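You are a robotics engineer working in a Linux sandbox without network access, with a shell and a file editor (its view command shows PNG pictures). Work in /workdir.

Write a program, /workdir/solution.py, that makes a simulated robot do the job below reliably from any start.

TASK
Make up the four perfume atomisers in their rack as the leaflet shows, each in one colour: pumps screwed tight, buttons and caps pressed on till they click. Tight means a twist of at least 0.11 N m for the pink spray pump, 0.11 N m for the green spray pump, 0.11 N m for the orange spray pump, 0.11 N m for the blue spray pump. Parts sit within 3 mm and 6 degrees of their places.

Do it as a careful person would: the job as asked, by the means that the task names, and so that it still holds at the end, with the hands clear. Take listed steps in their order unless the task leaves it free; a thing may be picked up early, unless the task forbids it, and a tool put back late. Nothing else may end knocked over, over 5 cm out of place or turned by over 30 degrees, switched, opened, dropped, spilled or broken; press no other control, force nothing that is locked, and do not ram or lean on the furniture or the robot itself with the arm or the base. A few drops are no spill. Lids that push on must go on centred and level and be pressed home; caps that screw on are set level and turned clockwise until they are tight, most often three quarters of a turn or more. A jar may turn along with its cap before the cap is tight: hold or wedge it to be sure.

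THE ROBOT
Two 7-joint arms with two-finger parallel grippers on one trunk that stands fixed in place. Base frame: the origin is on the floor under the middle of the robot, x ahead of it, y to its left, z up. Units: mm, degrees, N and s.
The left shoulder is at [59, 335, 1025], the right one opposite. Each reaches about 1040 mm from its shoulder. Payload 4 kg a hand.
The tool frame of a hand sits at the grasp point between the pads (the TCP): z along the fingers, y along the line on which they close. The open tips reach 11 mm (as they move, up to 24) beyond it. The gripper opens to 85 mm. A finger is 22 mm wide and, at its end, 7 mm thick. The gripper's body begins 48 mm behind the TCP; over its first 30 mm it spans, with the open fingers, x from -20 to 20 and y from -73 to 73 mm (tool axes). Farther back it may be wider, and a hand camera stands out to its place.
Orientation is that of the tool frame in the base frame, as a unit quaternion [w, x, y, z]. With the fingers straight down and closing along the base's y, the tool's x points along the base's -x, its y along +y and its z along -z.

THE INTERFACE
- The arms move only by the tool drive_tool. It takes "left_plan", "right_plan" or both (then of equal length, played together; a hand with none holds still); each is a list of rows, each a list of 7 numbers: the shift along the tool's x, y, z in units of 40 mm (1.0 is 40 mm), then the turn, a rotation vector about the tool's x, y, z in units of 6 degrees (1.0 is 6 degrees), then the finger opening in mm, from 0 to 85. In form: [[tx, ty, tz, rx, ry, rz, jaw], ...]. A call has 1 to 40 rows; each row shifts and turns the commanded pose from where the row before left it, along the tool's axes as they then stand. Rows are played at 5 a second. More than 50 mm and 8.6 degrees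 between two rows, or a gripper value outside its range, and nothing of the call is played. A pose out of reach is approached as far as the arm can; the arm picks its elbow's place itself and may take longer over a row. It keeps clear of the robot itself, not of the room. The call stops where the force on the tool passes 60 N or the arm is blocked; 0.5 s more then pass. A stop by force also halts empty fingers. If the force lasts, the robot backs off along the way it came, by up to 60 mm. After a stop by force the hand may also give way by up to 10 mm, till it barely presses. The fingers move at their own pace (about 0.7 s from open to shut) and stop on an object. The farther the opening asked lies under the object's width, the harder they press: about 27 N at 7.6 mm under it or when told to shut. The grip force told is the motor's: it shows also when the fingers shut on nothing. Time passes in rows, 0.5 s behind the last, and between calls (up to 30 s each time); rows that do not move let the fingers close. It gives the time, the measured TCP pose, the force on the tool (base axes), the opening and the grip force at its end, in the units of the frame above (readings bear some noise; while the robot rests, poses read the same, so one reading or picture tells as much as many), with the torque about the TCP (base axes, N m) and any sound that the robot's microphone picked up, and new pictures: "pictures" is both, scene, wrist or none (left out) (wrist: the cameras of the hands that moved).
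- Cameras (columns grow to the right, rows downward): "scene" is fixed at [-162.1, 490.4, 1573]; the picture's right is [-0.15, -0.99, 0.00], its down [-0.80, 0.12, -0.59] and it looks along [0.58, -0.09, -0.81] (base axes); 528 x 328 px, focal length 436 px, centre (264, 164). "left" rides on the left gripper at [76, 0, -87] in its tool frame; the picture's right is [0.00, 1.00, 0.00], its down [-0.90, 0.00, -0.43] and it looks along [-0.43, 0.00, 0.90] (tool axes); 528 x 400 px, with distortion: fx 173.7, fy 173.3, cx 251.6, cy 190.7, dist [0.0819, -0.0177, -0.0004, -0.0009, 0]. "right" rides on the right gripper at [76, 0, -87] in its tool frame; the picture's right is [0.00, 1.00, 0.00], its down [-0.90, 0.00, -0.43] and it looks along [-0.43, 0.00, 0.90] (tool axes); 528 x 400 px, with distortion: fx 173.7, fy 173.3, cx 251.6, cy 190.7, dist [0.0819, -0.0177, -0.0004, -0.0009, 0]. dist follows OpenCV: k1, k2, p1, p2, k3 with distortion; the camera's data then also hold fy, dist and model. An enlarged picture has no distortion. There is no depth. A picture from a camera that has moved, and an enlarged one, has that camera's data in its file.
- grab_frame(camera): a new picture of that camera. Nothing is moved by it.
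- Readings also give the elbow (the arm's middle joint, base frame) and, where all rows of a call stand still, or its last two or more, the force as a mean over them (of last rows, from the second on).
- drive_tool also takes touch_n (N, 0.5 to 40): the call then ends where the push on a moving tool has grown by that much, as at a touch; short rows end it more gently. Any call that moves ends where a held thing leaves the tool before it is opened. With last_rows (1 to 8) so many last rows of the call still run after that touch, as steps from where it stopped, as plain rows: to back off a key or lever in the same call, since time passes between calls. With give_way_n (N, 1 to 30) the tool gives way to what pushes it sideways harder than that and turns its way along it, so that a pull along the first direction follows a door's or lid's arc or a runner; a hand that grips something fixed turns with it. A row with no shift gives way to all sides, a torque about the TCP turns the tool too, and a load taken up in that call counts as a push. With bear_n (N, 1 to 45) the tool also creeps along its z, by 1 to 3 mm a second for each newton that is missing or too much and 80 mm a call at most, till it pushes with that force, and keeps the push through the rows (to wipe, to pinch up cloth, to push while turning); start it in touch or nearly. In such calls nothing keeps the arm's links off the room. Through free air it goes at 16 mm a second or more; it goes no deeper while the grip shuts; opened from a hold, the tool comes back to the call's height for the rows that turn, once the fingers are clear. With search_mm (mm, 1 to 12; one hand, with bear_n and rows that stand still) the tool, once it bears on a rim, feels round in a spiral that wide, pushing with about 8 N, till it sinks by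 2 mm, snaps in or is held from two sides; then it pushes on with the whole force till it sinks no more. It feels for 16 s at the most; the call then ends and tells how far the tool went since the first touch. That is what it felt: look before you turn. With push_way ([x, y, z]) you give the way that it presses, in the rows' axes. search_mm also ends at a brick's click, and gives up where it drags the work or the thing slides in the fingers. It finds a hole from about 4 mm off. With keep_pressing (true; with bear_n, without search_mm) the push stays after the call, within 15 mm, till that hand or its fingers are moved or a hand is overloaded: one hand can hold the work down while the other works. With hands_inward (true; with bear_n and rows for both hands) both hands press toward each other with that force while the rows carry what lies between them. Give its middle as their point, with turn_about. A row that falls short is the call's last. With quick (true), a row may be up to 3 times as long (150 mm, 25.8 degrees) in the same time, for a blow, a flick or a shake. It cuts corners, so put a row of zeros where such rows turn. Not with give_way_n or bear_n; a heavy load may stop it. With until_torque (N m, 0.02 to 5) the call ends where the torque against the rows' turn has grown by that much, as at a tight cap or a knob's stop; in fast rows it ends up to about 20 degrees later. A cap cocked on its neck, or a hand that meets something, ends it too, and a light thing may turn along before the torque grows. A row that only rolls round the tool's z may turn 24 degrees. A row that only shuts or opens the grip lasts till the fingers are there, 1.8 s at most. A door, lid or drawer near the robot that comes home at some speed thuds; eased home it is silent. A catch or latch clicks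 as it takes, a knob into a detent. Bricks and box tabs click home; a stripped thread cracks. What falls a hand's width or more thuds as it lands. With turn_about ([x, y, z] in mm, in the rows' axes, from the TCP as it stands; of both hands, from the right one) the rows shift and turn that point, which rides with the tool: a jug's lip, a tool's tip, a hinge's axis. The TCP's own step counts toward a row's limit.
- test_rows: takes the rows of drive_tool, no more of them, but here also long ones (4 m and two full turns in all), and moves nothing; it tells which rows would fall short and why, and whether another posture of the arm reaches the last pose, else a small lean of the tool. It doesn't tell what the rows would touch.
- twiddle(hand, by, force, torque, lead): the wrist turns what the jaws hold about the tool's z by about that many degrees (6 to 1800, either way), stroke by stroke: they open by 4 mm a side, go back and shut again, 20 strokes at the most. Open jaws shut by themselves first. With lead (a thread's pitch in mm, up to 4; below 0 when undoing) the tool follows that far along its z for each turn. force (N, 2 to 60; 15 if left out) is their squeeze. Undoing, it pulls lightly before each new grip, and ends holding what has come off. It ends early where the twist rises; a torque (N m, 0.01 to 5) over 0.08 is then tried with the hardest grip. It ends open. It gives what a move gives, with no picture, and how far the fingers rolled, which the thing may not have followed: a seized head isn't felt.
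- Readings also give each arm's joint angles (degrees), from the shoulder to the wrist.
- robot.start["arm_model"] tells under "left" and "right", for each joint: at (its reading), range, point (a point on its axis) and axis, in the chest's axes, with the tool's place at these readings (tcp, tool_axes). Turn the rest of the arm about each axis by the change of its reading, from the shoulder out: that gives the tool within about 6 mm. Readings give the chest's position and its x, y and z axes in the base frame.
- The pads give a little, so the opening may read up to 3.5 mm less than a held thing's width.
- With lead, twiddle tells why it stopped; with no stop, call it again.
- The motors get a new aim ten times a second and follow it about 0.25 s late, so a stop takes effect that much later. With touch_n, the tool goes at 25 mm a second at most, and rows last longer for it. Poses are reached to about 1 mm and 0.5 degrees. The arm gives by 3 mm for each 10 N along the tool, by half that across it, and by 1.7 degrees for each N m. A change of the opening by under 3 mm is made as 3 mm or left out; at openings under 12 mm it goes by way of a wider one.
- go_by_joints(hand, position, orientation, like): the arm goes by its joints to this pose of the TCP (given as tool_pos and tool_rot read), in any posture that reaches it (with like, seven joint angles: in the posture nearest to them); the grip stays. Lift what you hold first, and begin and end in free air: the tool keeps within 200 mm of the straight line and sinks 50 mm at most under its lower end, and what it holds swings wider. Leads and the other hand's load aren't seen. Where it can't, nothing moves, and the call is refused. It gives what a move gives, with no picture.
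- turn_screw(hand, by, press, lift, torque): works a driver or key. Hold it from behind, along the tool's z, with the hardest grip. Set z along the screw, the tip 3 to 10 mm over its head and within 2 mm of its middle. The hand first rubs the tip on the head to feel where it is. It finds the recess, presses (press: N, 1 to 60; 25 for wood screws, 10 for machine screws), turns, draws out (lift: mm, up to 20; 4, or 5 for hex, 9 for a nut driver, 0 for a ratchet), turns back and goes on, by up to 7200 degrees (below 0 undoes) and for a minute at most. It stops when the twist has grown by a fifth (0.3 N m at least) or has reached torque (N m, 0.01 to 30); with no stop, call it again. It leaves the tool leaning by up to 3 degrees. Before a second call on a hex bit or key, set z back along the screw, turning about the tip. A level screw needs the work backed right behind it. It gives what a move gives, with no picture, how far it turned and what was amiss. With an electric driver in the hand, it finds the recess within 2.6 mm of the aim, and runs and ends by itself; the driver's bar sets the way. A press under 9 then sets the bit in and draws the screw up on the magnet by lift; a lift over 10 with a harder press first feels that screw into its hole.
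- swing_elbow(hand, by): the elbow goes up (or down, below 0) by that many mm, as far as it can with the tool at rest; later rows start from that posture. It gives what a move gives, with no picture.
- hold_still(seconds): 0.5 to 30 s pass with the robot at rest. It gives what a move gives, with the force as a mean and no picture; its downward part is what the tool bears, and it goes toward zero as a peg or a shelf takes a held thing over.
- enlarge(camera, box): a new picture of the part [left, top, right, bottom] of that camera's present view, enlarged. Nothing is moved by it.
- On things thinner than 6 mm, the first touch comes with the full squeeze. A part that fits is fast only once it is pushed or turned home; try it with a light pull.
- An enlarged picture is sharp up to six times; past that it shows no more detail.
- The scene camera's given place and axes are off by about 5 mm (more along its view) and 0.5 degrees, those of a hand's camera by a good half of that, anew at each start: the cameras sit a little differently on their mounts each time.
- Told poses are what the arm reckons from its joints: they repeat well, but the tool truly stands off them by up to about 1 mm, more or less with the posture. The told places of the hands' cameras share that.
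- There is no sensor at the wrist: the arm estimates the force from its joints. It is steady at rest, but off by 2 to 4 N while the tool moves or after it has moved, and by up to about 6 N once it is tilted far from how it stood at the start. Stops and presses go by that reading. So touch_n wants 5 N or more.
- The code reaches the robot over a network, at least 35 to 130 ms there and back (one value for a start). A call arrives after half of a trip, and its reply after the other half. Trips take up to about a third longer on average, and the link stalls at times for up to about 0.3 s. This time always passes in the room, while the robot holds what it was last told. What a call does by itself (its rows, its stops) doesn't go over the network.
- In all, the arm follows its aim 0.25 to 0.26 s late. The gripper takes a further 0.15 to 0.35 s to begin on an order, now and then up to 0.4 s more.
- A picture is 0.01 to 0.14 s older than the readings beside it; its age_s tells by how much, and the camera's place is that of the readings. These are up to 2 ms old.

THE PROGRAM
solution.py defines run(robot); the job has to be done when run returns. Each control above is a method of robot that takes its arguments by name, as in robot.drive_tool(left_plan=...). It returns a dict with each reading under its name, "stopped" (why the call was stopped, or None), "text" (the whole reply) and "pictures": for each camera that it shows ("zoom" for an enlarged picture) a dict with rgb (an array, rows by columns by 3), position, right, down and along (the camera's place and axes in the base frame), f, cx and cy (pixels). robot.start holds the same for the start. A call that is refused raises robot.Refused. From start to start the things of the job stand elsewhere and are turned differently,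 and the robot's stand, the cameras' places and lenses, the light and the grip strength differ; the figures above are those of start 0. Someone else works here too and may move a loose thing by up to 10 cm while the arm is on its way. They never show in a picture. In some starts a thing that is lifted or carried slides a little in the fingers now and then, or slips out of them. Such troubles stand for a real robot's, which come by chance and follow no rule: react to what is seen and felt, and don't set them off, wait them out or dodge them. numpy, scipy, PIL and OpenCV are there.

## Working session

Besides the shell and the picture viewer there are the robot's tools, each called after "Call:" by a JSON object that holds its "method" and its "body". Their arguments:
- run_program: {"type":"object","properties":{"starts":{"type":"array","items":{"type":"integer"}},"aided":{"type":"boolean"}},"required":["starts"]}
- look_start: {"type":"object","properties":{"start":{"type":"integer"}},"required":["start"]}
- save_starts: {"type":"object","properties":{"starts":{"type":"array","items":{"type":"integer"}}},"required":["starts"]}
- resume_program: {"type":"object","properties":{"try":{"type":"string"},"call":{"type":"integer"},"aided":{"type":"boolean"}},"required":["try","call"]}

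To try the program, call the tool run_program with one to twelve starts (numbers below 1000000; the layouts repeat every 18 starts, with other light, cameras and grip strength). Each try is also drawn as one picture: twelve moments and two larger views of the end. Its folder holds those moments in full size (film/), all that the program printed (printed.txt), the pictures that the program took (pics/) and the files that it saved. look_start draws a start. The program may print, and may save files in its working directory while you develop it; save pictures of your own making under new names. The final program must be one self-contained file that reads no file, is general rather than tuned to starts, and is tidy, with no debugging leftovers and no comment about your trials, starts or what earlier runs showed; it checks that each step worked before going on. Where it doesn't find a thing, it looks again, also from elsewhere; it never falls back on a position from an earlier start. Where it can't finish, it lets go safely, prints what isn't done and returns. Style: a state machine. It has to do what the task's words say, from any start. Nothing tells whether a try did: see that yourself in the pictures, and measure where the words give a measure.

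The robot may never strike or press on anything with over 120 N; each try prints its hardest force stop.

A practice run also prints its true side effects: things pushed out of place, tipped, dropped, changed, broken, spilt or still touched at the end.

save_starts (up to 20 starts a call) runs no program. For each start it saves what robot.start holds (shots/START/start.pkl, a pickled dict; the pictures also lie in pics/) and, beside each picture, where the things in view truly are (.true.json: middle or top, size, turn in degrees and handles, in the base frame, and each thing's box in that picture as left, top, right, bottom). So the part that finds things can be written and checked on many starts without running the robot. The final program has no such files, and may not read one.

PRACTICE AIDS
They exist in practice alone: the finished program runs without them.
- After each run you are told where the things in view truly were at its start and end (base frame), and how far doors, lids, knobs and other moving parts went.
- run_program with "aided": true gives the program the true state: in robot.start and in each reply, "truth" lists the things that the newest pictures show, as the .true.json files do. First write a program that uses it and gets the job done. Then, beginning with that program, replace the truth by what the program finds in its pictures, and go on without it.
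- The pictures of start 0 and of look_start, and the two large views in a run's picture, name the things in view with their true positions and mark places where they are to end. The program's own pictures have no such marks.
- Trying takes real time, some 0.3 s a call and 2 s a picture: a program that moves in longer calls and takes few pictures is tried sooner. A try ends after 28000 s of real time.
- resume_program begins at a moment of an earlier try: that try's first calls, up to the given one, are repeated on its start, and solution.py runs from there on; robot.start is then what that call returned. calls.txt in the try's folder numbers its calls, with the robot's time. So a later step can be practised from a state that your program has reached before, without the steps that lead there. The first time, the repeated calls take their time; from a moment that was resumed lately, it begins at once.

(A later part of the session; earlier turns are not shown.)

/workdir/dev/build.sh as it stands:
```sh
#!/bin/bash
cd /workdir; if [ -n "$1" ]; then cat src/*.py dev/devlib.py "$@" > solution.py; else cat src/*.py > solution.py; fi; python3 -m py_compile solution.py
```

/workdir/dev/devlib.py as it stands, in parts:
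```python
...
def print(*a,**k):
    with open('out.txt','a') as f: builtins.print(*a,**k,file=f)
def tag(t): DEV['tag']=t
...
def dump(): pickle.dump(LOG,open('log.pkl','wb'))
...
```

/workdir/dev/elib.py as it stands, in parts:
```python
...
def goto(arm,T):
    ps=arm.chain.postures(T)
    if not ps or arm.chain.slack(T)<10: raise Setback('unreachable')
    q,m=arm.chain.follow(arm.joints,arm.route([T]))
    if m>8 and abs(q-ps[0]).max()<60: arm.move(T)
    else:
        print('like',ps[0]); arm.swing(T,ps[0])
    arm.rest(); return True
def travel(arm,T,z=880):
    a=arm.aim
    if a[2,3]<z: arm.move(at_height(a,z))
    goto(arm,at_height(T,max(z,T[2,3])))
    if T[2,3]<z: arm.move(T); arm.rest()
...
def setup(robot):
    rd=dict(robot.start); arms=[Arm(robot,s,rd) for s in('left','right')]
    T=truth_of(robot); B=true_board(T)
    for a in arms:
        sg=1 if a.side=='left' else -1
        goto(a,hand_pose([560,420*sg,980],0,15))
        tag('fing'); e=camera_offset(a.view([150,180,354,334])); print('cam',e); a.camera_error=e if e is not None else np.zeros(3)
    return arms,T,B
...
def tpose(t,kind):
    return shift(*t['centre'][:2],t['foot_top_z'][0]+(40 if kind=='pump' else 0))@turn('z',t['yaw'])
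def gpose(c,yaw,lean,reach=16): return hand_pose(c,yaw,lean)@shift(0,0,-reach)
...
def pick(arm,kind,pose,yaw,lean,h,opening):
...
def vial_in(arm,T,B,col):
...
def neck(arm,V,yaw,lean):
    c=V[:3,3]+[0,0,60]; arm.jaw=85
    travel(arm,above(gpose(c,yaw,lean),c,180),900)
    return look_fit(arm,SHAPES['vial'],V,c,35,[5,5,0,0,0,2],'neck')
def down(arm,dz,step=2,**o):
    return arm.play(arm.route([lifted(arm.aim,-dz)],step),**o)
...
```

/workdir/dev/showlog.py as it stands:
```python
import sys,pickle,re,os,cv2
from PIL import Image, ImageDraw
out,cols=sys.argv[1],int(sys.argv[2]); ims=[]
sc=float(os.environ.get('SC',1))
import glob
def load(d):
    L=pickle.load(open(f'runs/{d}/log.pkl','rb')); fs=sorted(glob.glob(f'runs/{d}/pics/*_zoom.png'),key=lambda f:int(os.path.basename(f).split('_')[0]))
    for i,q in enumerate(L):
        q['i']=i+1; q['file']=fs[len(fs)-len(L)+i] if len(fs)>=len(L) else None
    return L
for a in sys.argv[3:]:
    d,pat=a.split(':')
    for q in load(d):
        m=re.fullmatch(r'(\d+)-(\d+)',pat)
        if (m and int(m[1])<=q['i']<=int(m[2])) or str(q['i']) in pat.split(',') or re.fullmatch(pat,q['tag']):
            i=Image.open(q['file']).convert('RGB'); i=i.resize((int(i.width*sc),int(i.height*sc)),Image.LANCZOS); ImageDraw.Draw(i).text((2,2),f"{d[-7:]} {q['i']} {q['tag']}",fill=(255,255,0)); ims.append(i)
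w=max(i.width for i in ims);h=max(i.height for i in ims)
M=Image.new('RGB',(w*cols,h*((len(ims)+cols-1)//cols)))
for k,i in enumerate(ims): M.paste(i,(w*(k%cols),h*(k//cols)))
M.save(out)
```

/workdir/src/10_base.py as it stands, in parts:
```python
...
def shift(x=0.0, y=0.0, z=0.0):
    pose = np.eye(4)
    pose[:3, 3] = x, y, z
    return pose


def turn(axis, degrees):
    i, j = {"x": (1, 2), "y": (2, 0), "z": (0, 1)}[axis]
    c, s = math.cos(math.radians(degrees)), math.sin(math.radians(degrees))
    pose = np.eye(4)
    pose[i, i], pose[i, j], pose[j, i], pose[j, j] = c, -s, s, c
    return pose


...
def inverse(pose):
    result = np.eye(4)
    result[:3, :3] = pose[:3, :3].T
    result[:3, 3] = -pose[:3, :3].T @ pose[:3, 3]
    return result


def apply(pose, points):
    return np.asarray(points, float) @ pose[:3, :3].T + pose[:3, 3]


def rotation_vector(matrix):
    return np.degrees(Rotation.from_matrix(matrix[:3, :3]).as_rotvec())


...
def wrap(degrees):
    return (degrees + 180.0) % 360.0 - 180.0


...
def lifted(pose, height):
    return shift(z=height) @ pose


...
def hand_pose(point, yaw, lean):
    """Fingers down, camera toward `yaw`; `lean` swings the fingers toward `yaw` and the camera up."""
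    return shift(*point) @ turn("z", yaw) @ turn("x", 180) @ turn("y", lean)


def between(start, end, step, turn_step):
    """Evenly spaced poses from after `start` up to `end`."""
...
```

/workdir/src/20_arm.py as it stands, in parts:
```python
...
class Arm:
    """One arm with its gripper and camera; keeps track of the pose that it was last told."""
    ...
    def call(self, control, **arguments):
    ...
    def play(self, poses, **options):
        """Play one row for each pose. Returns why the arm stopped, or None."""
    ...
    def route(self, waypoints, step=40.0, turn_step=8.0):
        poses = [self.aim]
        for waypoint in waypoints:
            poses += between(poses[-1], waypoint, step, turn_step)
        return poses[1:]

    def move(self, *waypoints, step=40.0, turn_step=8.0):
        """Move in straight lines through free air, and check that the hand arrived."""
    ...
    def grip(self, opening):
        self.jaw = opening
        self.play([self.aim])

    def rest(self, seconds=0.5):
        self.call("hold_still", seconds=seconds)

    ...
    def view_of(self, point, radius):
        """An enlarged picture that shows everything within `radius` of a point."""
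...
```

View /workdir/dev/a.png

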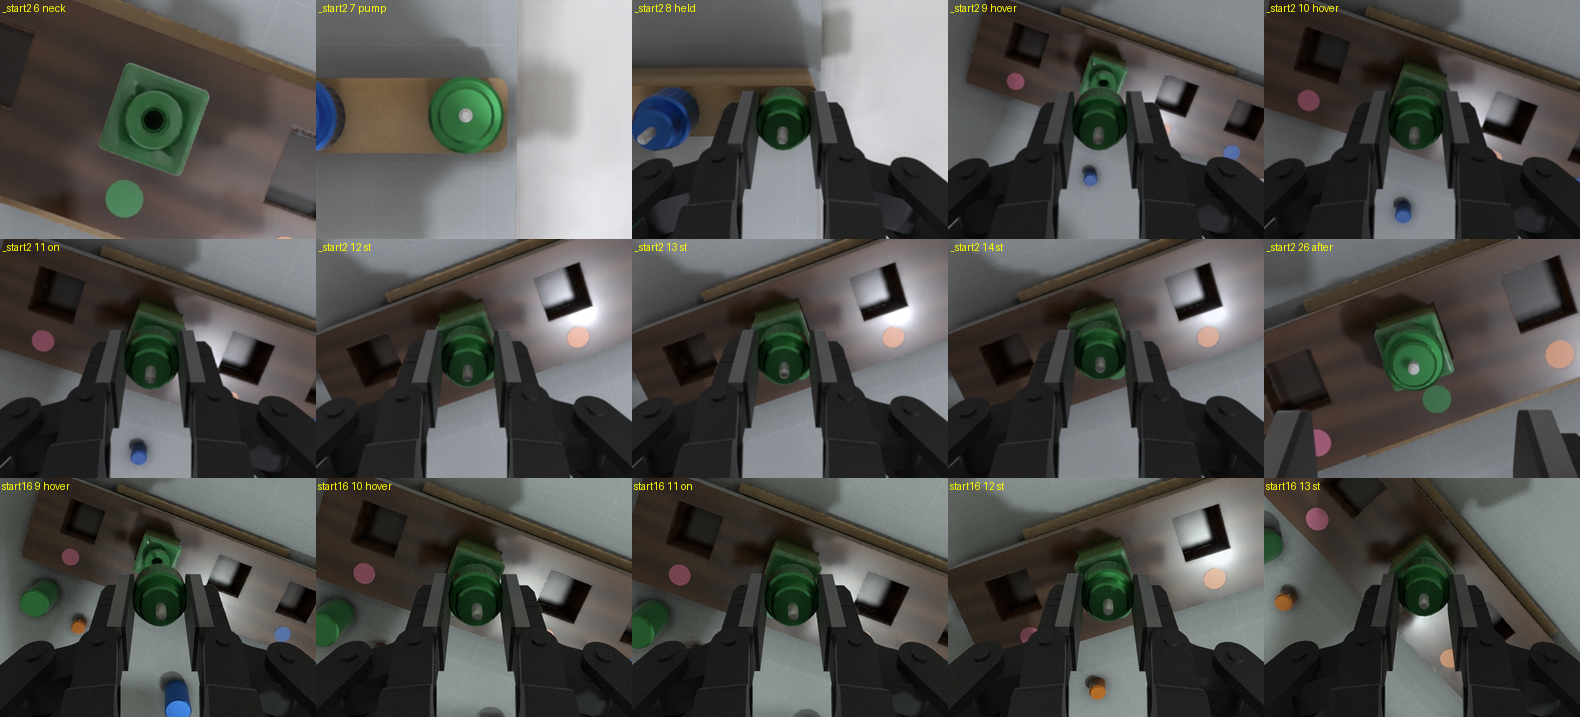

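```bash
cd /workdir && grep -A22 "STEP 3 80" runs/010_start2/out.txt | cut -c1-200; grep -B8 -A16 "TOUCH" runs/010_start16/out.txt | cut -c1-200; grep -h "search" runs/010_start*/out.txt | cut -c280-
```

```text
STEP 3 80 [0.57 2.6  3.4 ] T [0.32, -0.16, -0.27] F [-0.9 -2.   0.4] 
  #127 pic15 st
  #128 drive r n1 t=182.0 p [721.1 -16.4 858. ] e [0.8  0.04 2.34] F [-0.8 -1.5  0.5] T [ 0.47 -0.15 -0.23] g 33.6 0.0 q [ 34  62  13  40   0  69 -49]  
  #129 drive r n11 t=184.8 p [723.1 -21.2 860.4] e [0.01 0.15 2.4 ] F [ 0.1 -0.6  1.6] T [ 0.06  0.05 -0.08] g 33.6 0.0 q [ 16  60 -16  45   5  64  36]  
  #130 hold_ r n0 t=185.8 p [724.  -21.8 860.7] e [ 0.91 -0.45  2.7 ] F [ 0.8 -0.3  1.7] T [-0.03  0.15 -0.09] g 33.6 0.0 q [ 16  61 -15  44   5  64  36] {'seconds': 0.5} 
  #131 drive r n1 t=187.2 p [724.6 -21.8 864.2] e [ 1.51 -0.45  6.2 ] F [-1.  -1.8  5.4] T [ 0.22  0.04 -0.22] g 17.9 32.6 q [ 16  60 -16  44   5  64  36]  
  #132 hold_ r n0 t=188.2 p [724.6 -21.7 864.2] e [ 1.51 -0.35  6.2 ] F [-1.1 -1.7  5.4] T [ 0.21  0.01 -0.24] g 17.9 32.3 q [ 16  60 -16  44   5  64  36] {'seconds': 0.5} 
  #133 drive r n4 t=189.6 p [723.6 -20.8 864.1] e [ 1.59 -0.04  6.19] F [-2.1 -1.2  4.9] T [ 0.09 -0.08 -0.22] g 17.9 32.9 q [ 19  58 -10  49   4  59  19]  
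  #134 hold_ r n0 t=190.7 p [723.6 -20.8 864.1] e [ 1.59 -0.04  6.19] F [-1.9 -1.2  4.7] T [ 0.11 -0.1  -0.21] g 17.9 33.0 q [ 19  58 -10  49   4  59  19] {'seconds': 0.5} 
STEP 4 16 [ 3.17 -1.8   9.5 ] T [0.11, -0.1, -0.21] F [-1.9 -1.2  4.7] 
  #135 drive r n4 t=192.0 p [722.8 -19.7 864.2] e [1.66 0.21 6.38] F [-1.4 -1.4  3.7] T [ 0.16  0.   -0.15] g 17.9 32.5 q [23 57 -4 50  3 58  2]  
  #136 hold_ r n0 t=193.1 p [722.8 -19.7 864.2] e [1.66 0.21 6.38] F [-1.4 -1.5  3.7] T [ 0.17  0.01 -0.14] g 17.9 32.7 q [23 57 -4 50  3 58  2] {'seconds': 0.5} 
STEP 4 32 [ 2.37 -0.7   9.6 ] T [0.17, 0.01, -0.14] F [-1.4 -1.5  3.7] 
  #137 drive r n4 t=194.6 p [722.  -18.4 864.1] e [1.46 0.45 6.37] F [-2.5  0.4  3.9] T [ 0.11 -0.64 -0.13] g 17.9 33.0 q [ 28  57   2  50   2  58 -16]  
  #138 hold_ r n0 t=195.6 p [722.  -18.5 864.1] e [1.46 0.35 6.37] F [-2.5  0.5  3.7] T [ 0.1  -0.64 -0.13] g 17.9 32.5 q [ 28  57   2  50   2  58 -16] {'seconds': 0.5} 
STEP 4 48 [1.57 0.5  9.5 ] T [0.1, -0.64, -0.13] F [-2.5  0.5  3.7] 
  #139 drive r n4 t=197.0 p [722.  -16.9 863.8] e [1.75 0.76 6.16] F [-1.1 -1.1  3.7] T [ 0.25 -0.32 -0.15] g 17.9 33.1 q [ 32  59   8  46   1  63 -33]  
  #140 hold_ r n0 t=198.0 p [722.  -17.  863.8] e [1.75 0.66 6.16] F [-1.  -1.1  3.5] T [ 0.26 -0.31 -0.15] g 17.9 32.9 q [ 32  59   8  46   1  63 -33] {'seconds': 0.5} 
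STEP 4 64 [1.57 2.   9.2 ] T [0.26, -0.31, -0.15] F [-1.  -1.1  3.5] 
  #141 drive r n4 t=199.4 p [721.7 -15.7 863.9] e [1.4  0.74 6.34] F [-0.2 -0.8  4.3] T [ 0.06 -0.02 -0.17] g 17.9 33.6 q [ 34  62  13  40   0  69 -49]  
  #142 hold_ r n0 t=200.4 p [721.7 -15.7 863.9] e [1.4  0.74 6.34] F [-0.5 -0.7  4.6] T [ 0.05 -0.03 -0.17] g 17.9 32.9 q [ 34  62  13  40   0  69 -49] {'seconds': 0.5} 
STEP 4 80 [1.27 3.3  9.3 ] T [0.05, -0.03, -0.17] F [-0.5 -0.7  4.6] 
  #143 pic16 st
  #57 hold_ r n0 t=93.6 p [718.7 -72.6 901.9] e [ 0.2   0.03 -0.1 ] F [ 0.7  0.9 -0.7] T [-0.19 -0.01 -0.17] g 25.2 40.5 q [ 12  53 -22  56  21  60 -12] {'seconds': 0.5} 
  #58 pic9 hover
  #59 drive r n12 t=96.7 p [718.6 -72.7 855.1] e [ 0.1  -0.07 -0.9 ] F [-0.3  1.6 -1.2] T [-0.23 -0.1  -0.31] g 25.2 40.0 q [ 12  55 -21  59  22  54 -13] {'touch_n': 6} 
  #60 hold_ r n0 t=97.8 p [718.4 -72.7 855.3] e [-0.1  -0.07 -0.7 ] F [-0.3  1.6 -1.2] T [-0.23 -0.09 -0.28] g 25.2 39.1 q [ 12  55 -21  59  22  54 -13] {'seconds': 0.5} 
DOWN [-0.1  -0.07  1.3 ]
  #61 pic10 hover
  #62 drive r n15 t=99.9 p [718.5 -72.5 853.5] e [-0.    0.13 12.5 ] F [0.1 0.5 0.8] T [-0.06 -0.01 -0.28] g 25.2 39.6 q [ 12  55 -21  59  22  54 -13] {'touch_n': 6} ["stopped in row 7 (right hand): t
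  #63 hold_ r n0 t=101.0 p [718.6 -72.4 853.5] e [0.1 0.1 0. ] F [0.2 0.5 0.3] T [-0.06 -0.02 -0.27] g 25.2 40.0 q [ 12  55 -21  59  22  54 -13] {'seconds': 0.5} 
TOUCH [ 0.1   0.23 -0.5 ]
  #64 pic11 on
  #65 drive r n1 t=102.3 p [718.5 -72.3 853.5] e [0.  0.2 0. ] F [ 0.2  0.6 -0.2] T [-0.07 -0.03 -0.29] g 34.0 0.1 q [ 12  55 -21  59  22  54 -13]  
  #66 drive r n6 t=104.1 p [720.5 -75.  853.4] e [ 0.1   0.31 -0.1 ] F [-0.1  1.  -0.6] T [-0.22 -0.13 -0.14] g 34.0 0.0 q [  4  61 -35  51  24  62  32]  
  #67 hold_ r n0 t=105.2 p [720.7 -75.2 853.2] e [ 0.3   0.11 -0.3 ] F [-0.3  1.  -1.7] T [-0.16 -0.14 -0.2 ] g 34.0 0.0 q [  4  61 -35  51  24  62  32] {'seconds': 0.5} 
  #68 drive r n1 t=106.6 p [720.7 -75.2 853.3] e [ 0.3   0.11 -0.2 ] F [-0.5  1.1 -1.7] T [-0.16 -0.18 -0.2 ] g 24.8 39.3 q [  4  61 -35  51  24  62  32]  
  #69 hold_ r n0 t=107.7 p [720.7 -75.2 853.3] e [ 0.3   0.11 -0.2 ] F [-0.5  1.1 -1.6] T [-0.16 -0.18 -0.2 ] g 24.8 40.1 q [  4  61 -35  51  24  62  32] {'seconds': 0.5} 
  #70 drive r n20 t=112.3 p [718.2 -68.7 853.1] e [-0.65  0.43  0.04] F [ 0.1  3.3 -0.8] T [ 0.02 -0.04 -0.24] g 24.8 40.0 q [ 24  57  -6  52  18  61 -53] {'until_torque': 0.12} 
  #71 hold_ r n0 t=113.4 p [718.2 -68.7 853.1] e [-0.65  0.43  0.04] F [ 0.3  3.3 -0.9] T [ 0.03 -0.05 -0.23] g 24.8 40.4 q [ 24  57  -6  52  18  61 -53] {'seconds': 0.5} 
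STROKE 0 None -80.1 [-0.3   3.93 -0.9 ] T [0.03, -0.05, -0.23] F [ 0.3  3.3 -0.9] 
  #72 pic12 st
  #73 drive r n1 t=114.7 p [718.4 -70.7 853.3] e [-0.45 -1.57  0.24] F [ 0.9  0.8 -2. ] T [-0.2   0.01 -0.13] g 33.6 0.0 q [ 24  57  -6  52  18  62 -53]  
  #74 drive r n11 t=117.5 p [720.1 -76.1 853.4] e [-0.3  -0.79  0.1 ] F [-0.4  0.6 -0.6] T [ 0.   -0.18 -0.28] g 33.6 0.0 q [  4  61 -35  52  23  61  32]  
  #75 hold_ r n0 t=118.6 p [720.4 -76.7 853.7] e [ 0.   -1.39  0.4 ] F [ 0.4  0.8 -0.3] T [-0.13  0.09 -0.21] g 33.6 0.1 q [  4  61 -35  52  23  61  32] {'seconds': 0.5} 
  #76 drive r n1 t=120.0 p [720.4 -76.6 853.7] e [ 0.   -1.29  0.4 ] F [ 0.5  1.1 -0.3] T [-0.16  0.13 -0.2 ] g 24.8 39.5 q [  4  61 -35  52  23  61  32]  
  #77 hold_ r n0 t=121.1 p [720.4 -76.6 853.7] e [ 0.   -1.29  0.4 ] F [ 0.6  1.1 -0.2] T [-0.16  0.13 -0.21] g 24.8 39.5 q [  4  61 -35  52  23  61  32] {'seconds': 0.5} 
  #78 drive r n20 t=122.6 p [719.  -75.8 854. ] e [ 0.15 -6.67  1.14] F [ 1.3  0.4 -0.7] T [-0.08  0.1  -0.19] g 24.8 40.2 q [  5  59 -32  56  23  58  18] {'until_torque': 0.12} ['stopped in row 5 (ri
since the first touch: [-0.8, -0.2, -0.1]']
ent since the first touch: [-2.4, -1.6, 0.1]']
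```

```bash
cd /workdir && sed -n '/TOUCH/,/STEP 3 80/p' runs/010_start2/out.txt | grep -v -E "hold_|STEP|pic" | cut -c1-165; grep -B4 -A1 "SEARCH" runs/010_start2/out.txt | cut -c1-600
```

```text
TOUCH [ 0.47 -0.4  -0.4 ]
  #64 drive r n1 t=102.0 p [720.9 -19.4 854.2] e [0.1 0.  0. ] F [-1.   0.5  0.1] T [ 0.08 -0.19 -0.15] g 33.9 0.0 q [25 57 -2 52  4 56 -8]  
  #65 drive r n6 t=103.9 p [723.  -21.8 853.9] e [-0.09 -0.45 -0.3 ] F [-0.9 -0.7 -0.3] T [ 0.16 -0.13  0.01] g 33.9 0.0 q [ 16  61 -16  46   6  62  35]  
  #67 drive r n1 t=106.1 p [722.9 -21.4 854.3] e [-0.19 -0.05  0.1 ] F [-0.8 -0.8 -0.3] T [ 0.17 -0.14  0.01] g 24.9 33.3 q [ 16  61 -16  46   6  62  35]  
  #69 drive r n4 t=109.3 p [721.6 -20.7 854.4] e [-0.41  0.06  0.29] F [-0.2 -3.1  2. ] T [ 0.17 -0.19 -0.08] g 24.9 32.5 q [ 19  58 -11  51   5  57  18]  
  #71 drive r n4 t=111.7 p [720.7 -19.  854.3] e [-0.44  0.91  0.28] F [ 1.  -2.6  1.1] T [ 0.06 -0.31 -0.14] g 24.9 32.3 q [23 57 -4 52  5 56  1]  
  #73 drive r n4 t=114.1 p [720.2 -18.5 854.3] e [-0.34  0.35  0.37] F [ 0.9 -2.5  0.8] T [ 0.09 -0.17 -0.17] g 24.9 32.4 q [ 28  57   2  52   4  57 -17]  
  #75 drive r n4 t=116.5 p [719.7 -17.5 854.5] e [-0.55  0.16  0.66] F [ 1.2 -3.4  1.8] T [ 0.21  0.05 -0.02] g 24.9 32.7 q [ 32  59   8  48   2  61 -34]  
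  #77 drive r n4 t=119.7 p [720.6 -16.1 854.3] e [0.3  0.34 0.54] F [0.1 0.8 1.5] T [ 0.25 -0.15 -0.21] g 24.9 32.9 q [ 34  62  12  41   1  68 -49]  
  #80 drive r n1 t=122.0 p [720.5 -16.5 854.3] e [ 0.2  -0.06  0.54] F [-0.2 -0.2 -0.4] T [ 0.15 -0.18 -0.18] g 33.9 0.1 q [ 34  62  12  41   1  68 -50]  
  #81 drive r n11 t=125.5 p [723.1 -20.7 855.6] e [0.01 0.65 1.3 ] F [-1.6  0.9  0.7] T [-0.12 -0.26 -0.34] g 33.9 0.1 q [ 16  61 -16  46   6  62  36]  
  #83 drive r n1 t=127.7 p [723.1 -20.6 855.1] e [0.01 0.75 0.8 ] F [-1.5  1.1  0.4] T [-0.12 -0.25 -0.32] g 24.9 33.1 q [ 16  61 -16  46   6  62  36]  
  #85 drive r n4 t=130.2 p [722.  -20.4 855.2] e [-0.01  0.36  0.99] F [-0.2 -1.1  0.9] T [ 0.25 -0.26 -0.31] g 24.9 33.1 q [ 19  58 -11  50   5  58  18]  
  #87 drive r n4 t=132.6 p [721.  -19.1 854.9] e [-0.14  0.81  0.78] F [ 0.7 -1.9  1.3] T [ 0.1  -0.2  -0.15] g 24.9 32.9 q [23 57 -4 52  4 56  1]  
  #89 drive r n4 t=135.8 p [720.3 -18.4 855. ] e [-0.24  0.45  0.97] F [-2.4 -0.5  1.4] T [ 0.2  -0.51 -0.27] g 24.9 32.7 q [ 28  57   2  51   3  57 -16]  
  #91 drive r n4 t=138.2 p [720.4 -18.  855. ] e [ 0.15 -0.34  1.06] F [ 0.1 -1.2  0.9] T [ 0.31 -0.03 -0.07] g 24.9 32.7 q [ 31  59   8  47   2  61 -33]  
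  #93 drive r n4 t=140.6 p [719.8 -16.5 854.7] e [-0.5  -0.06  0.84] F [ 0.1 -1.9  0.3] T [ 0.09 -0.11 -0.21] g 24.9 32.4 q [ 34  62  13  42   1  67 -49]  
  #96 drive r n1 t=142.9 p [719.7 -16.4 854.6] e [-0.6   0.04  0.74] F [-1.  -0.6  0.5] T [ 0.19 -0.15 -0.23] g 33.6 0.1 q [ 34  62  13  41   1  68 -50]  
  #97 drive r n11 t=145.7 p [723.2 -21.5 856.4] e [ 0.11 -0.15  1.8 ] F [-1.3 -2.3 -0.1] T [ 0.45 -0.34 -0.1 ] g 33.6 0.1 q [ 16  61 -16  46   6  63  36]  
  #99 drive r n1 t=148.1 p [722.9 -21.3 856.3] e [-0.19  0.05  1.7 ] F [-1.4 -1.9  1. ] T [ 0.35 -0.22 -0.09] g 24.9 33.0 q [ 16  61 -16  46   6  62  36]  
  #101 drive r n4 t=150.5 p [721.6 -20.6 856.3] e [-0.41  0.16  1.79] F [-1.1 -0.1  1.6] T [ 0.5  -0.02 -0.13] g 24.9 32.9 q [ 19  58 -10  50   5  58  18]  
  #103 drive r n4 t=152.9 p [721.2 -20.2 856.1] e [ 0.06 -0.29  1.68] F [-1.1 -1.4  1.4] T [ 0.27 -0.1  -0.11] g 24.9 32.9 q [23 57 -4 52  4 56  1]  
  #105 drive r n4 t=155.3 p [721.  -18.9 856.1] e [ 0.46 -0.05  1.77] F [-2.  -0.4  1.4] T [-0.02 -0.21 -0.16] g 24.9 33.1 q [ 28  57   2  51   3  58 -16]  
  #107 drive r n4 t=157.8 p [720.6 -17.9 855.9] e [ 0.35 -0.24  1.66] F [-2.  -1.6  0.7] T [ 0.04 -0.26 -0.09] g 24.9 32.8 q [ 32  59   8  47   2  62 -33]  
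  #109 drive r n4 t=160.2 p [720.5 -16.5 856.1] e [ 0.2  -0.06  1.94] F [-0.5 -1.6  0.5] T [ 0.12 -0.17 -0.23] g 24.9 32.3 q [ 34  62  13  40   0  69 -49]  
  #112 drive r n1 t=162.5 p [720.5 -16.6 856.1] e [ 0.2  -0.16  1.94] F [-0.4 -0.6  0.4] T [ 0.14 -0.16 -0.25] g 33.6 0.1 q [ 34  62  13  40   0  68 -49]  
  #113 drive r n11 t=165.2 p [723.3 -21.3 858.2] e [0.21 0.05 2.1 ] F [-1.6 -1.3  2.2] T [ 0.24 -0.24 -0.42] g 33.6 0.0 q [ 16  60 -16  46   5  62  36]  
  #115 drive r n1 t=167.5 p [723.  -21.3 858.1] e [-0.09  0.05  2.  ] F [-1.7 -1.   2.3] T [ 0.23 -0.23 -0.39] g 24.9 33.1 q [ 16  60 -16  46   5  62  36]  
  #117 drive r n4 t=169.9 p [721.9 -21.2 858.2] e [-0.11 -0.44  2.19] F [-0.4 -0.6  1.9] T [ 0.18 -0.14 -0.24] g 24.9 32.7 q [ 19  58 -10  50   4  58  19]  
  #119 drive r n4 t=172.3 p [721.4 -20.2 858.1] e [ 0.26 -0.29  2.18] F [-1.6 -2.9  0.5] T [ 0.53 -0.39 -0.15] g 24.9 32.6 q [23 57 -4 52  4 56  1]  
  #121 drive r n4 t=174.9 p [721.  -18.9 858.3] e [ 0.46 -0.05  2.47] F [-1.1 -0.9 -0.9] T [ 0.07 -0.29 -0.27] g 24.9 32.8 q [ 28  57   2  50   3  58 -16]  
  #123 drive r n4 t=177.3 p [720.6 -17.8 858. ] e [ 0.35 -0.14  2.26] F [-1.9 -2.7  1.8] T [ 0.12  0.08 -0.12] g 24.9 33.0 q [ 32  59   8  47   2  62 -33]  
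  #125 drive r n4 t=179.7 p [721.1 -16.2 858.1] e [0.8  0.24 2.44] F [-0.9 -3.1  0.5] T [ 0.27 -0.11 -0.3 ] g 24.9 32.4 q [ 34  62  13  40   1  69 -49]  
  #28 hold_ l n0 t=41.7 p [720.3 -17.3 845.8] e [0.08 0.24 0.24] F [ 0.2  0.  -0.4] T [-0.06 -0.07 -0.02] g 28.0 33.4 q [ 35  59   7  51   6  53 -35] {'seconds': 0.5} 
  #29 hold_ l n0 t=42.8 p [720.3 -17.3 845.8] e [0.08 0.24 0.24] F [ 0.2  0.  -0.5] T [-0.04 -0.06 -0.02] g 28.0 32.9 q [ 35  59   7  51   6  53 -35] {'seconds': 0.5} 
  #30 drive l n5 t=61.4 p [718.1 -19.4 822.9] e [ -2.12  -1.86 -22.66] F [7.8 5.6 7.4] T [-0.13 -0.02 -0.06] g 28.0 33.2 q [ 36  59   8  55   6  49 -36] {'bear_n': 8, 'search_mm': 4, 'push_way': [-0.34097103859608496, 0.0022458838468016797, 0.9400711179716426]} ['the left tool went since the first touch: [-2.4, -1.6, 0.1]']
  #31 hold_ l n0 t=62.4 p [718.1 -19.5 822.9] e [ 0.  -0.1  0. ] F [7.8 5.6 7.1] T [-0.14 -0.05 -0.06] g 28.0 32.7 q [ 36  59   8  55   6  48 -36] {'seconds': 0.5} 
SEARCH [ -2.12  -1.96 -20.66]
  #32 drive l n1 t=64.2 p [718.1 -19.3 823. ] e [0.  0.1 0.1] F [0.9 0.7 1.3] T [-0.23  0.13 -0.06] g 45.1 0.1 q [ 36  59   8  55   6  48 -36]  
```

```bash
cd /workdir && cat > dev/e3.py <<'E'
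def about(P,deg,dz=0): return shift(*P)@turn('z',deg)@shift(*-P)@shift(z=dz)
def tr(name):
    t=[t for t in DEV['truth'] if t['name']==name]; return (t[0]['centre'],t[0]['yaw'],t[0]['tilt']) if t else None
def run(robot):
    try:
        (L,R),T,B=setup(robot)
        cols=['pink','green','orange','blue']
        col=min(cols,key=lambda c:abs(wrap(T[c+' perfume vial']['yaw']+90))); print(col)
        if col=='green':
            for lean in (15,0):
                A=gpose(np.array([724,-18 if lean else -200,880.]),20,lean); travel(R,A); P=apply(A,[0,0,16])
                print('FREE lean',lean)
                for th in (None,0.05,0.12,0.2,0.12):
                    R.play([about(P,a)@A for a in np.arange(0,40.1,8)][1:]); R.rest(); S=R.aim
                    o=dict(until_torque=th) if th else {}
                    s=R.play([about(P,-d)@S for d in np.arange(4,80.1,4)],**o); R.rest()
                    R.play(between(R.aim,A,40,8)); R.rest()
                print('small rows'); R.play([shift(y=.1*k)@A for k in range(1,41)]); R.rest(); R.move(A); R.rest()
            R.call('twiddle',hand='right',by=90,force=15,torque=0.15,lead=2)
            return dump()
        V=vial_in(R,T,B,col)
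        V=neck(R,V,0,0); 
        c=V[:3,3]+[0,0,60]
        travel(L,hand_pose(c+[-60,170,60],-70,40)@shift(-60,0,0),900)
        def side(n): tag('side'); L.view_of(c,45); print('TRUTH',n,tr(col+' spray pump'),tr(col+' perfume vial'))
        held=pick(R,'pump',tpose(T[col+' spray pump'],'pump'),0,0,10.5,45)
        R.move(lifted(R.aim,20),step=5); R.move(lifted(R.aim,50))
        H=V@shift(z=60)@inverse(held)
        travel(R,lifted(H,48),900); side('hover')
        R.play(R.route([lifted(H,2)],4),touch_n=6); R.rest(); print('DOWN',(R.pose-H)[:3,3]); side('down')
        down(R,15,1,touch_n=6); R.rest(); print('TOUCH',(R.pose-H)[:3,3]); side('touch')
        R.play([R.aim]*5,bear_n=6); R.aim=R.pose; print('BEAR',(R.pose-H)[:3,3]); side('bear')
        for k in range(8):
            R.call('twiddle',hand='right',by=90 if k<3 else 360,force=15,torque=[0.15,.15,.15,.15,.15,.25,.4,.8][k],lead=2); R.aim=R.pose; print('TW',(R.pose-H)[:3,3]); side('tw')
        R.grip(45); R.move(lifted(R.aim,50)); side('end')
    except Exception: builtins.print(traceback.format_exc())
    dump()
E
dev/build.sh dev/elib.py dev/e3.py
```

```text
(no output)
```

Call:
{"method": "run_program", "body": {"starts": [2,11], "aided": true}}

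```text
start 2: the program ran to its end; ended at 146 s after 81 calls; force stops 0; side effects: none; picture: runs/011_start2/film.png
truly, at the start (base frame, mm): pink perfume vial middle [681.0, 224.0, 788.0], turned 176.0 degrees; green perfume vial middle [627.0, 84.0, 788.0], turned -96.0 degrees; orange perfume vial middle [576.0, 209.0, 788.0], turned 141.0 degrees; blue perfume vial middle [758.0, 164.0, 788.0], turned 170.0 degrees; pink spray pump middle [706.0, -283.0, 798.0], turned -90.0 degrees; pink spray button middle [550.0, 2.0, 763.0], turned -145.0 degrees; pink atomiser cap middle [548.0, -210.0, 771.0], turned 46.0 degrees; green spray pump middle [706.0, -393.0, 798.0], turned -90.0 degrees; green spray button middle [747.0, 218.0, 763.0], turned -179.0 degrees; green atomiser cap middle [609.0, -300.0, 771.0], turned -47.0 degrees; orange spray pump middle [706.0, -228.0, 798.0], turned -90.0 degrees; orange spray button middle [586.0, 122.0, 763.0], turned -112.0 degrees; orange atomiser cap middle [538.0, -306.0, 771.0], turned -17.0 degrees; blue spray pump middle [706.0, -338.0, 798.0], turned -90.0 degrees; blue spray button middle [617.0, -44.0, 763.0], turned -106.0 degrees; blue atomiser cap middle [798.0, -293.0, 771.0], turned 168.0 degrees
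truly, at the end (base frame, mm): pink perfume vial middle [681.0, 224.0, 788.0], turned 176.0 degrees; green perfume vial middle [627.0, 84.0, 788.0], turned -96.0 degrees; orange perfume vial middle [576.0, 209.0, 788.0], turned 141.0 degrees; blue perfume vial middle [758.0, 164.0, 788.0], turned 170.0 degrees; pink spray pump middle [706.0, -283.0, 798.0], turned -90.0 degrees; pink spray button middle [550.0, 2.0, 763.0], turned -145.0 degrees; pink atomiser cap middle [548.0, -210.0, 771.0], turned 46.0 degrees; green spray pump middle [706.0, -393.0, 798.0], turned -90.0 degrees; green spray button middle [747.0, 218.0, 763.0], turned -179.0 degrees; green atomiser cap middle [609.0, -300.0, 771.0], turned -47.0 degrees; orange spray pump middle [706.0, -228.0, 798.0], turned -90.0 degrees; orange spray button middle [586.0, 122.0, 763.0], turned -112.0 degrees; orange atomiser cap middle [538.0, -306.0, 771.0], turned -17.0 degrees; blue spray pump middle [706.0, -338.0, 798.0], turned -90.0 degrees; blue spray button middle [617.0, -44.0, 763.0], turned -106.0 degrees; blue atomiser cap middle [798.0, -293.0, 771.0], turned 168.0 degrees

start 11: the program ran to its end; ended at 284 s after 85 calls; force stops 0; side effects: none; picture: runs/011_start11/film.png
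truly, at the start (base frame, mm): pink perfume vial middle [577.0, 77.0, 788.0], turned -169.0 degrees; green perfume vial middle [749.0, 168.0, 788.0], turned -179.0 degrees; orange perfume vial middle [642.0, 383.0, 754.0], turned 68.0 degrees; blue perfume vial middle [582.0, 133.0, 788.0], turned -74.0 degrees; pink spray pump middle [706.0, -283.0, 798.0], turned -90.0 degrees; pink atomiser cap middle [617.0, -14.0, 771.0], turned 108.0 degrees; green spray pump middle [706.0, -393.0, 798.0], turned -90.0 degrees; green atomiser cap middle [624.0, -75.0, 771.0], turned 165.0 degrees; orange spray pump middle [706.0, -228.0, 798.0], turned -90.0 degrees; orange spray button middle [602.0, 194.0, 763.0], turned 150.0 degrees; orange atomiser cap middle [588.0, -403.0, 771.0], turned 93.0 degrees; blue spray pump middle [706.0, -338.0, 798.0], turned -90.0 degrees; blue spray button middle [760.0, 240.0, 763.0], turned -73.0 degrees; blue atomiser cap middle [562.0, -155.0, 771.0], turned 42.0 degrees
truly, at the end (base frame, mm): pink perfume vial middle [577.0, 77.0, 788.0], turned -169.0 degrees; green perfume vial middle [749.0, 168.0, 788.0], turned -179.0 degrees; orange perfume vial middle [642.0, 383.0, 754.0], turned 68.0 degrees; blue perfume vial middle [723.0, -146.0, 798.0], turned -92.0 degrees; pink spray pump middle [706.0, -283.0, 798.0], turned -90.0 degrees; pink spray button middle [781.0, -73.0, 763.0], turned 88.0 degrees; pink atomiser cap middle [617.0, -14.0, 771.0], turned 108.0 degrees; green spray pump middle [706.0, -393.0, 798.0], turned -90.0 degrees; green spray button middle [785.0, -117.0, 763.0], turned 30.0 degrees; green atomiser cap middle [624.0, -75.0, 771.0], turned 165.0 degrees; orange spray pump middle [706.0, -228.0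, 798.0], turned -90.0 degrees; orange spray button middle [602.0, 194.0, 763.0], turned 150.0 degrees; orange atomiser cap middle [588.0, -403.0, 771.0], turned 93.0 degrees; blue spray pump middle [723.0, -146.0, 814.0], turned -97.0 degrees; blue atomiser cap middle [562.0, -155.0, 771.0], turned 42.0 degrees; atomiser rack middle [716.0, -50.0, 772.0], turned -91.0 degrees
```

```bash
cd /workdir && sed -n '/FREE/,$p' runs/011_start2/out.txt | grep -E "FREE|until|small|n40|twid|hold" | awk '!/hold/ || NR%5==0' | sed -E 's/p \[[^]]*\]//; s/ g .* q \[[^]]*\]//' | cut -c1-260; echo; sed -n '/TRUTH hover/,$p' runs/011_start11/out.txt | grep -E "TRUTH|twid|DOWN|TOUCH|BEAR" | sed -E 's/p \[[^]]*\]//; s/ q \[[^]]*\]//' | cut -c1-460; SC=0.6 python3 dev/showlog.py dev/a.png 5 '011_start11:side'
```

```text
FREE lean 15
  #16 hold_ r n0 t=33.8  e [-0.43 -0.01 -0.05] F [ 0.1 -0.7  1.1] T [ 0.09 -0.04 -0.16] {'seconds': 0.5} 
  #17 drive r n20 t=34.9  e [ 1.29 -5.52 -0.25] F [ 0.4 -1.7  1.3] T [0.29 0.06 0.06] {'until_torque': 0.05} ['stopped in row 3 (right hand): the torque grew by the amount asked; the commanded pose is now the measured one']
  #23 drive r n20 t=45.8  e [-0.81 -0.32  0.25] F [ 0.  -0.7 -0.6] T [ 0.36  0.04 -0.11] {'until_torque': 0.12} 
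  #29 drive r n20 t=57.7  e [-1.01 -0.82 -0.65] F [-1.7 -0.2 -0.3] T [ 0.05 -0.16 -0.13] {'until_torque': 0.2} 
  #30 hold_ r n0 t=58.8  e [-1.01 -0.72  0.25] F [-0.7 -0.3  0.3] T [ 0.08 -0.06 -0.17] {'seconds': 0.5} 
  #35 drive r n20 t=66.7  e [-0.81 -3.32 -0.15] F [-1.4 -1.   0.7] T [ 0.23 -0.19 -0.24] {'until_torque': 0.12} ['stopped in row 10 (right hand): the torque grew by the amount asked; the commanded pose is now the measured one']
  #38 hold_ r n0 t=69.6  e [-0.21  0.12 -0.65] F [ 0.2 -1.1  1.2] T [ 0.29  0.07 -0.18] {'seconds': 0.5} 
small rows
  #39 drive r n40 t=78.1  e [-1.71 -0.08 -0.05] F [-1.7  0.   0.2] T [ 0.09 -0.22 -0.2 ]  
  #44 hold_ r n0 t=83.6  e [-2.3 -0.7 -0.6] F [-1.4 -1.6  1.7] T [ 0.43 -0.26 -0.08] {'seconds': 0.5} 
FREE lean 0
  #52 hold_ r n0 t=96.3  e [0.2 0.3 0. ] F [-0.3  0.6  1.5] T [-0.02 -0.03 -0.15] {'seconds': 0.5} 
  #55 drive r n20 t=100.4  e [ 0.7  0.8 -0.2] F [-0.8  0.6 -0.8] T [ 0.14 -0.22 -0.12] {'until_torque': 0.05} ['stopped in row 4 (right hand): the torque grew by the amount asked; the commanded pose is now the measured one']
  #60 hold_ r n0 t=106.5  e [-0.2 -1.1 -0.4] F [-1.2  0.1  1.5] T [-0.09 -0.26 -0.26] {'seconds': 0.5} 
  #61 drive r n20 t=109.2  e [ 0.  -0.7  0.2] F [-0.1 -0.5  1.5] T [ 0.15 -0.03 -0.06] {'until_torque': 0.12} ['stopped in row 9 (right hand): the torque grew by the amount asked; the commanded pose is now the measured one']
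  #67 drive r n20 t=119.7  e [-0.3  0.2 -0.2] F [ 0.3 -1.4 -0.1] T [ 0.24 -0.03 -0.3 ] {'until_torque': 0.2} 
  #73 drive r n20 t=127.1  e [ 0.5  0.2 -0.9] F [0.4 0.2 2.2] T [ 0.22  0.11 -0.25] {'until_torque': 0.12} ['stopped in row 3 (right hand): the torque grew by the amount asked; the commanded pose is now the measured one']
  #74 hold_ r n0 t=128.2  e [ 0.  -0.1  0.1] F [0.5 0.2 2.1] T [ 0.22  0.12 -0.25] {'seconds': 0.5} 
small rows
  #77 drive r n40 t=139.4  e [-1.4 -0.3 -0.1] F [ 0.5 -0.3  1.5] T [-0.06 -0.04 -0.26]  
  #80 hold_ r n0 t=142.3  e [-1.5  0.1 -0.1] F [-0.2  0.7 -0.1] T [-0.14  0.17 -0.28] {'seconds': 0.5} 

TRUTH hover ([723.0, -146.0, 872.0], -90.0, 0) ([723.0, -147.0, 798.0], -90.0, 0)
DOWN [0.31 0.37 2.6 ]
TRUTH down ([724.0, -146.0, 826.0], -90.0, 0) ([723.0, -147.0, 798.0], -90.0, 0)
TOUCH [ 0.81  0.37 -0.1 ]
TRUTH touch ([724.0, -146.0, 823.0], -90.0, 0) ([724.0, -147.0, 798.0], -90.0, 0)
BEAR [ 1.01  0.27 -0.1 ]
TRUTH bear ([724.0, -146.0, 823.0], -90.0, 0) ([724.0, -147.0, 798.0], -90.0, 0)
  #67 twidd r n0 t=107.4  e [-1.2  0.8 -7.2] F [-1.2 -1.7  0.6] T [ 0.3  -0.16  0.02] g 38.1 0.0 {'by': 90, 'force': 15, 'torque': 0.15, 'lead': 2} ['fingers rolled: 90.0', 'strokes: 2']
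TRUTH tw ([724.0, -147.0, 819.0], 180.0, 0) ([724.0, -147.0, 798.0], -92.0, 0)
  #69 twidd r n0 t=122.5  e [ 0.3 -0.1 -0.4] F [-0.8 -1.7  0.3] T [ 0.29 -0.05  0.09] g 37.6 0.1 {'by': 90, 'force': 15, 'torque': 0.15, 'lead': 2} ['fingers rolled: 90.0', 'strokes: 2']
TRUTH tw ([723.0, -146.0, 819.0], 90.0, 0) ([723.0, -146.0, 798.0], -91.0, 0)
  #71 twidd r n0 t=137.0  e [ 0.5 -0.7 -0.3] F [-0.1 -0.5 -0.9] T [ 0.28 -0.17  0.03] g 37.6 0.1 {'by': 90, 'force': 15, 'torque': 0.15, 'lead': 2} ['fingers rolled: 90.0', 'strokes: 2']
TRUTH tw ([723.0, -146.0, 818.0], 0.0, 0) ([723.0, -146.0, 798.0], -91.0, 0)
  #73 twidd r n0 t=169.2  e [-0.3 -0.4 -1.9] F [-0.9  1.   0.6] T [-0.22 -0.04 -0.01] g 37.6 0.1 {'by': 360, 'force': 15, 'torque': 0.15, 'lead': 2} ['fingers rolled: 360.0', 'strokes: 3']
TRUTH tw ([723.0, -146.0, 816.0], 0.0, 0) ([723.0, -146.0, 798.0], -92.0, 0)
  #75 twidd r n0 t=201.7  e [ 0.2 -0.3 -1.3] F [ 0.6 -0.9 -0.1] T [0.11 0.02 0.25] g 37.6 0.0 {'by': 360, 'force': 15, 'torque': 0.15, 'lead': 2} ['fingers rolled: 360.0', 'strokes: 3']
TRUTH tw ([723.0, -146.0, 814.0], 2.0, 0) ([723.0, -146.0, 798.0], -92.0, 0)
  #77 twidd r n0 t=227.7  e [ 0.3  0.3 -0.3] F [-0.4 -1.8 -0.1] T [ 0.17 -0.12  0.15] g 37.1 0.0 {'by': 360, 'force': 15, 'torque': 0.25, 'lead': 2} ['fingers rolled: 102.0', 'strokes: 3', 'stopped: the twist at the wrist rose to the torque asked for']
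TRUTH tw ([723.0, -146.0, 814.0], -96.0, 0) ([723.0, -146.0, 798.0], -92.0, 0)
  #79 twidd r n0 t=241.7  e [-0.2 -0.1  0. ] F [-0.4 -2.8 -0.6] T [0.54 0.   0.09] g 36.5 0.1 {'by': 360, 'force': 15, 'torque': 0.4, 'lead': 2} ['fingers rolled: 29.0', 'strokes: 2', 'stopped: the twist at the wrist rose to the torque asked for']
TRUTH tw ([723.0, -146.0, 814.0], -96.0, 0) ([723.0, -146.0, 798.0], -92.0, 0)
  #81 twidd r n0 t=281.4  e [0. 0. 0.] F [ 0.4 -1.9  0. ] T [0.3  0.03 0.04] g 36.8 0.0 {'by': 360, 'force': 15, 'torque': 0.8, 'lead': 2} ['fingers rolled: 90.0', 'strokes: 5', 'stopped: it turns too hard, or the strokes slip, at about 0.48 N m']
TRUTH tw ([723.0, -146.0, 814.0], -97.0, 0) ([723.0, -146.0, 798.0], -92.0, 0)
TRUTH end ([723.0, -146.0, 814.0], -97.0, 0) ([723.0, -146.0, 798.0], -92.0, 0)
```

View /workdir/dev/a.png

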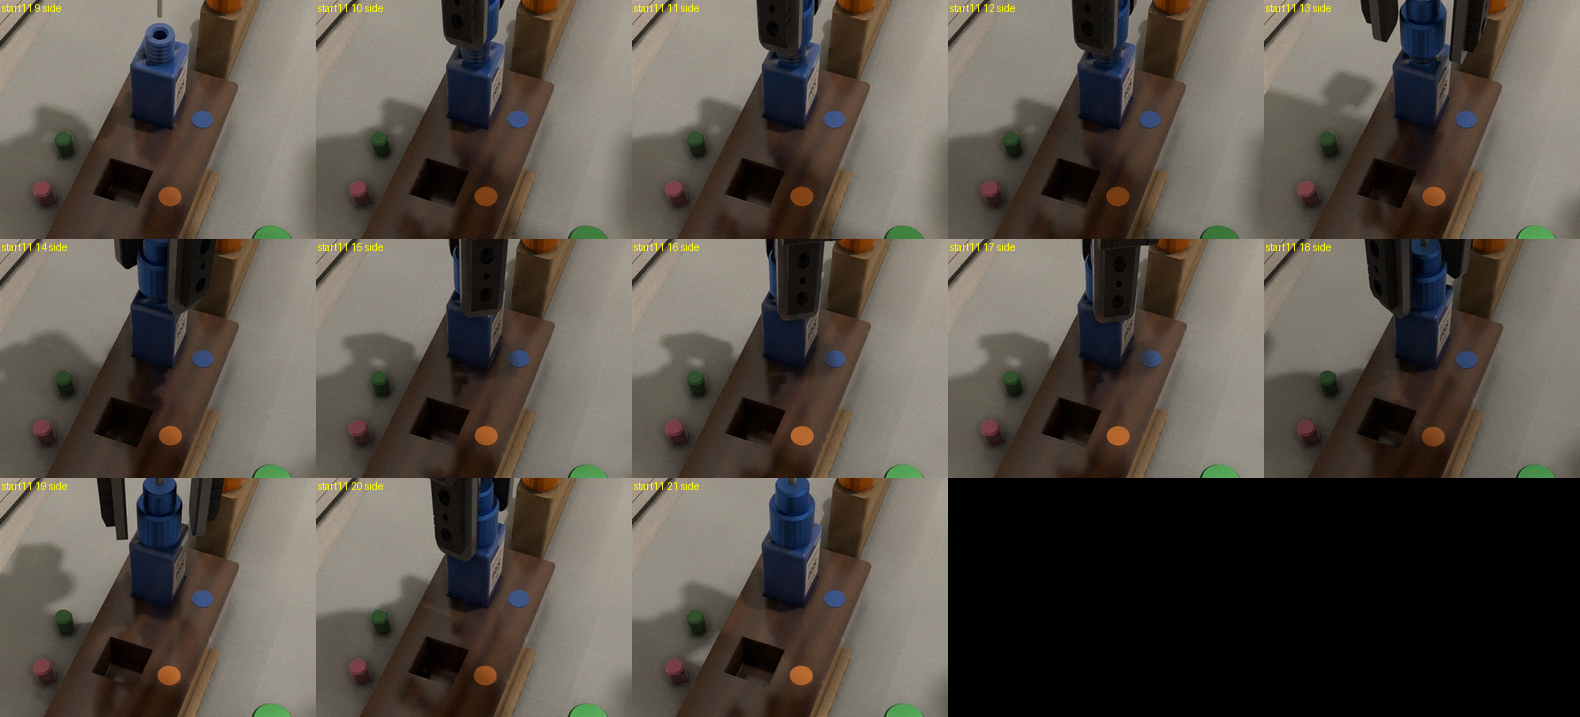

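```bash
cd /workdir && cat > dev/e4.py <<'E'
def run(robot):
    try:
        rd=dict(robot.start); R=Arm(robot,'right',rd)
        goto(R,hand_pose([560,-300,950],0,0))
        for ax,vals in ((0,(0.04,0.06,0.14,0.26,0.37)),(2,(0.04,0.14)),(5,(0.04,0.06,0.14,0.26,0.37)),(4,(0.04,0.14))):
            for v in vals:
                p0=R.pose; row=[0.]*6+[85.]; row[ax]=v/(40 if ax<3 else 6)
                R.call('drive_tool',right_plan=[row]*40); R.rest(); d=inverse(p0)@R.pose
                builtins.print(ax,v,round(40*v,2),d[:3,3],rotation_vector(d))
    except Exception: builtins.print(traceback.format_exc())
E
dev/build.sh dev/elib.py dev/e4.py
```

```text
(no output)
```

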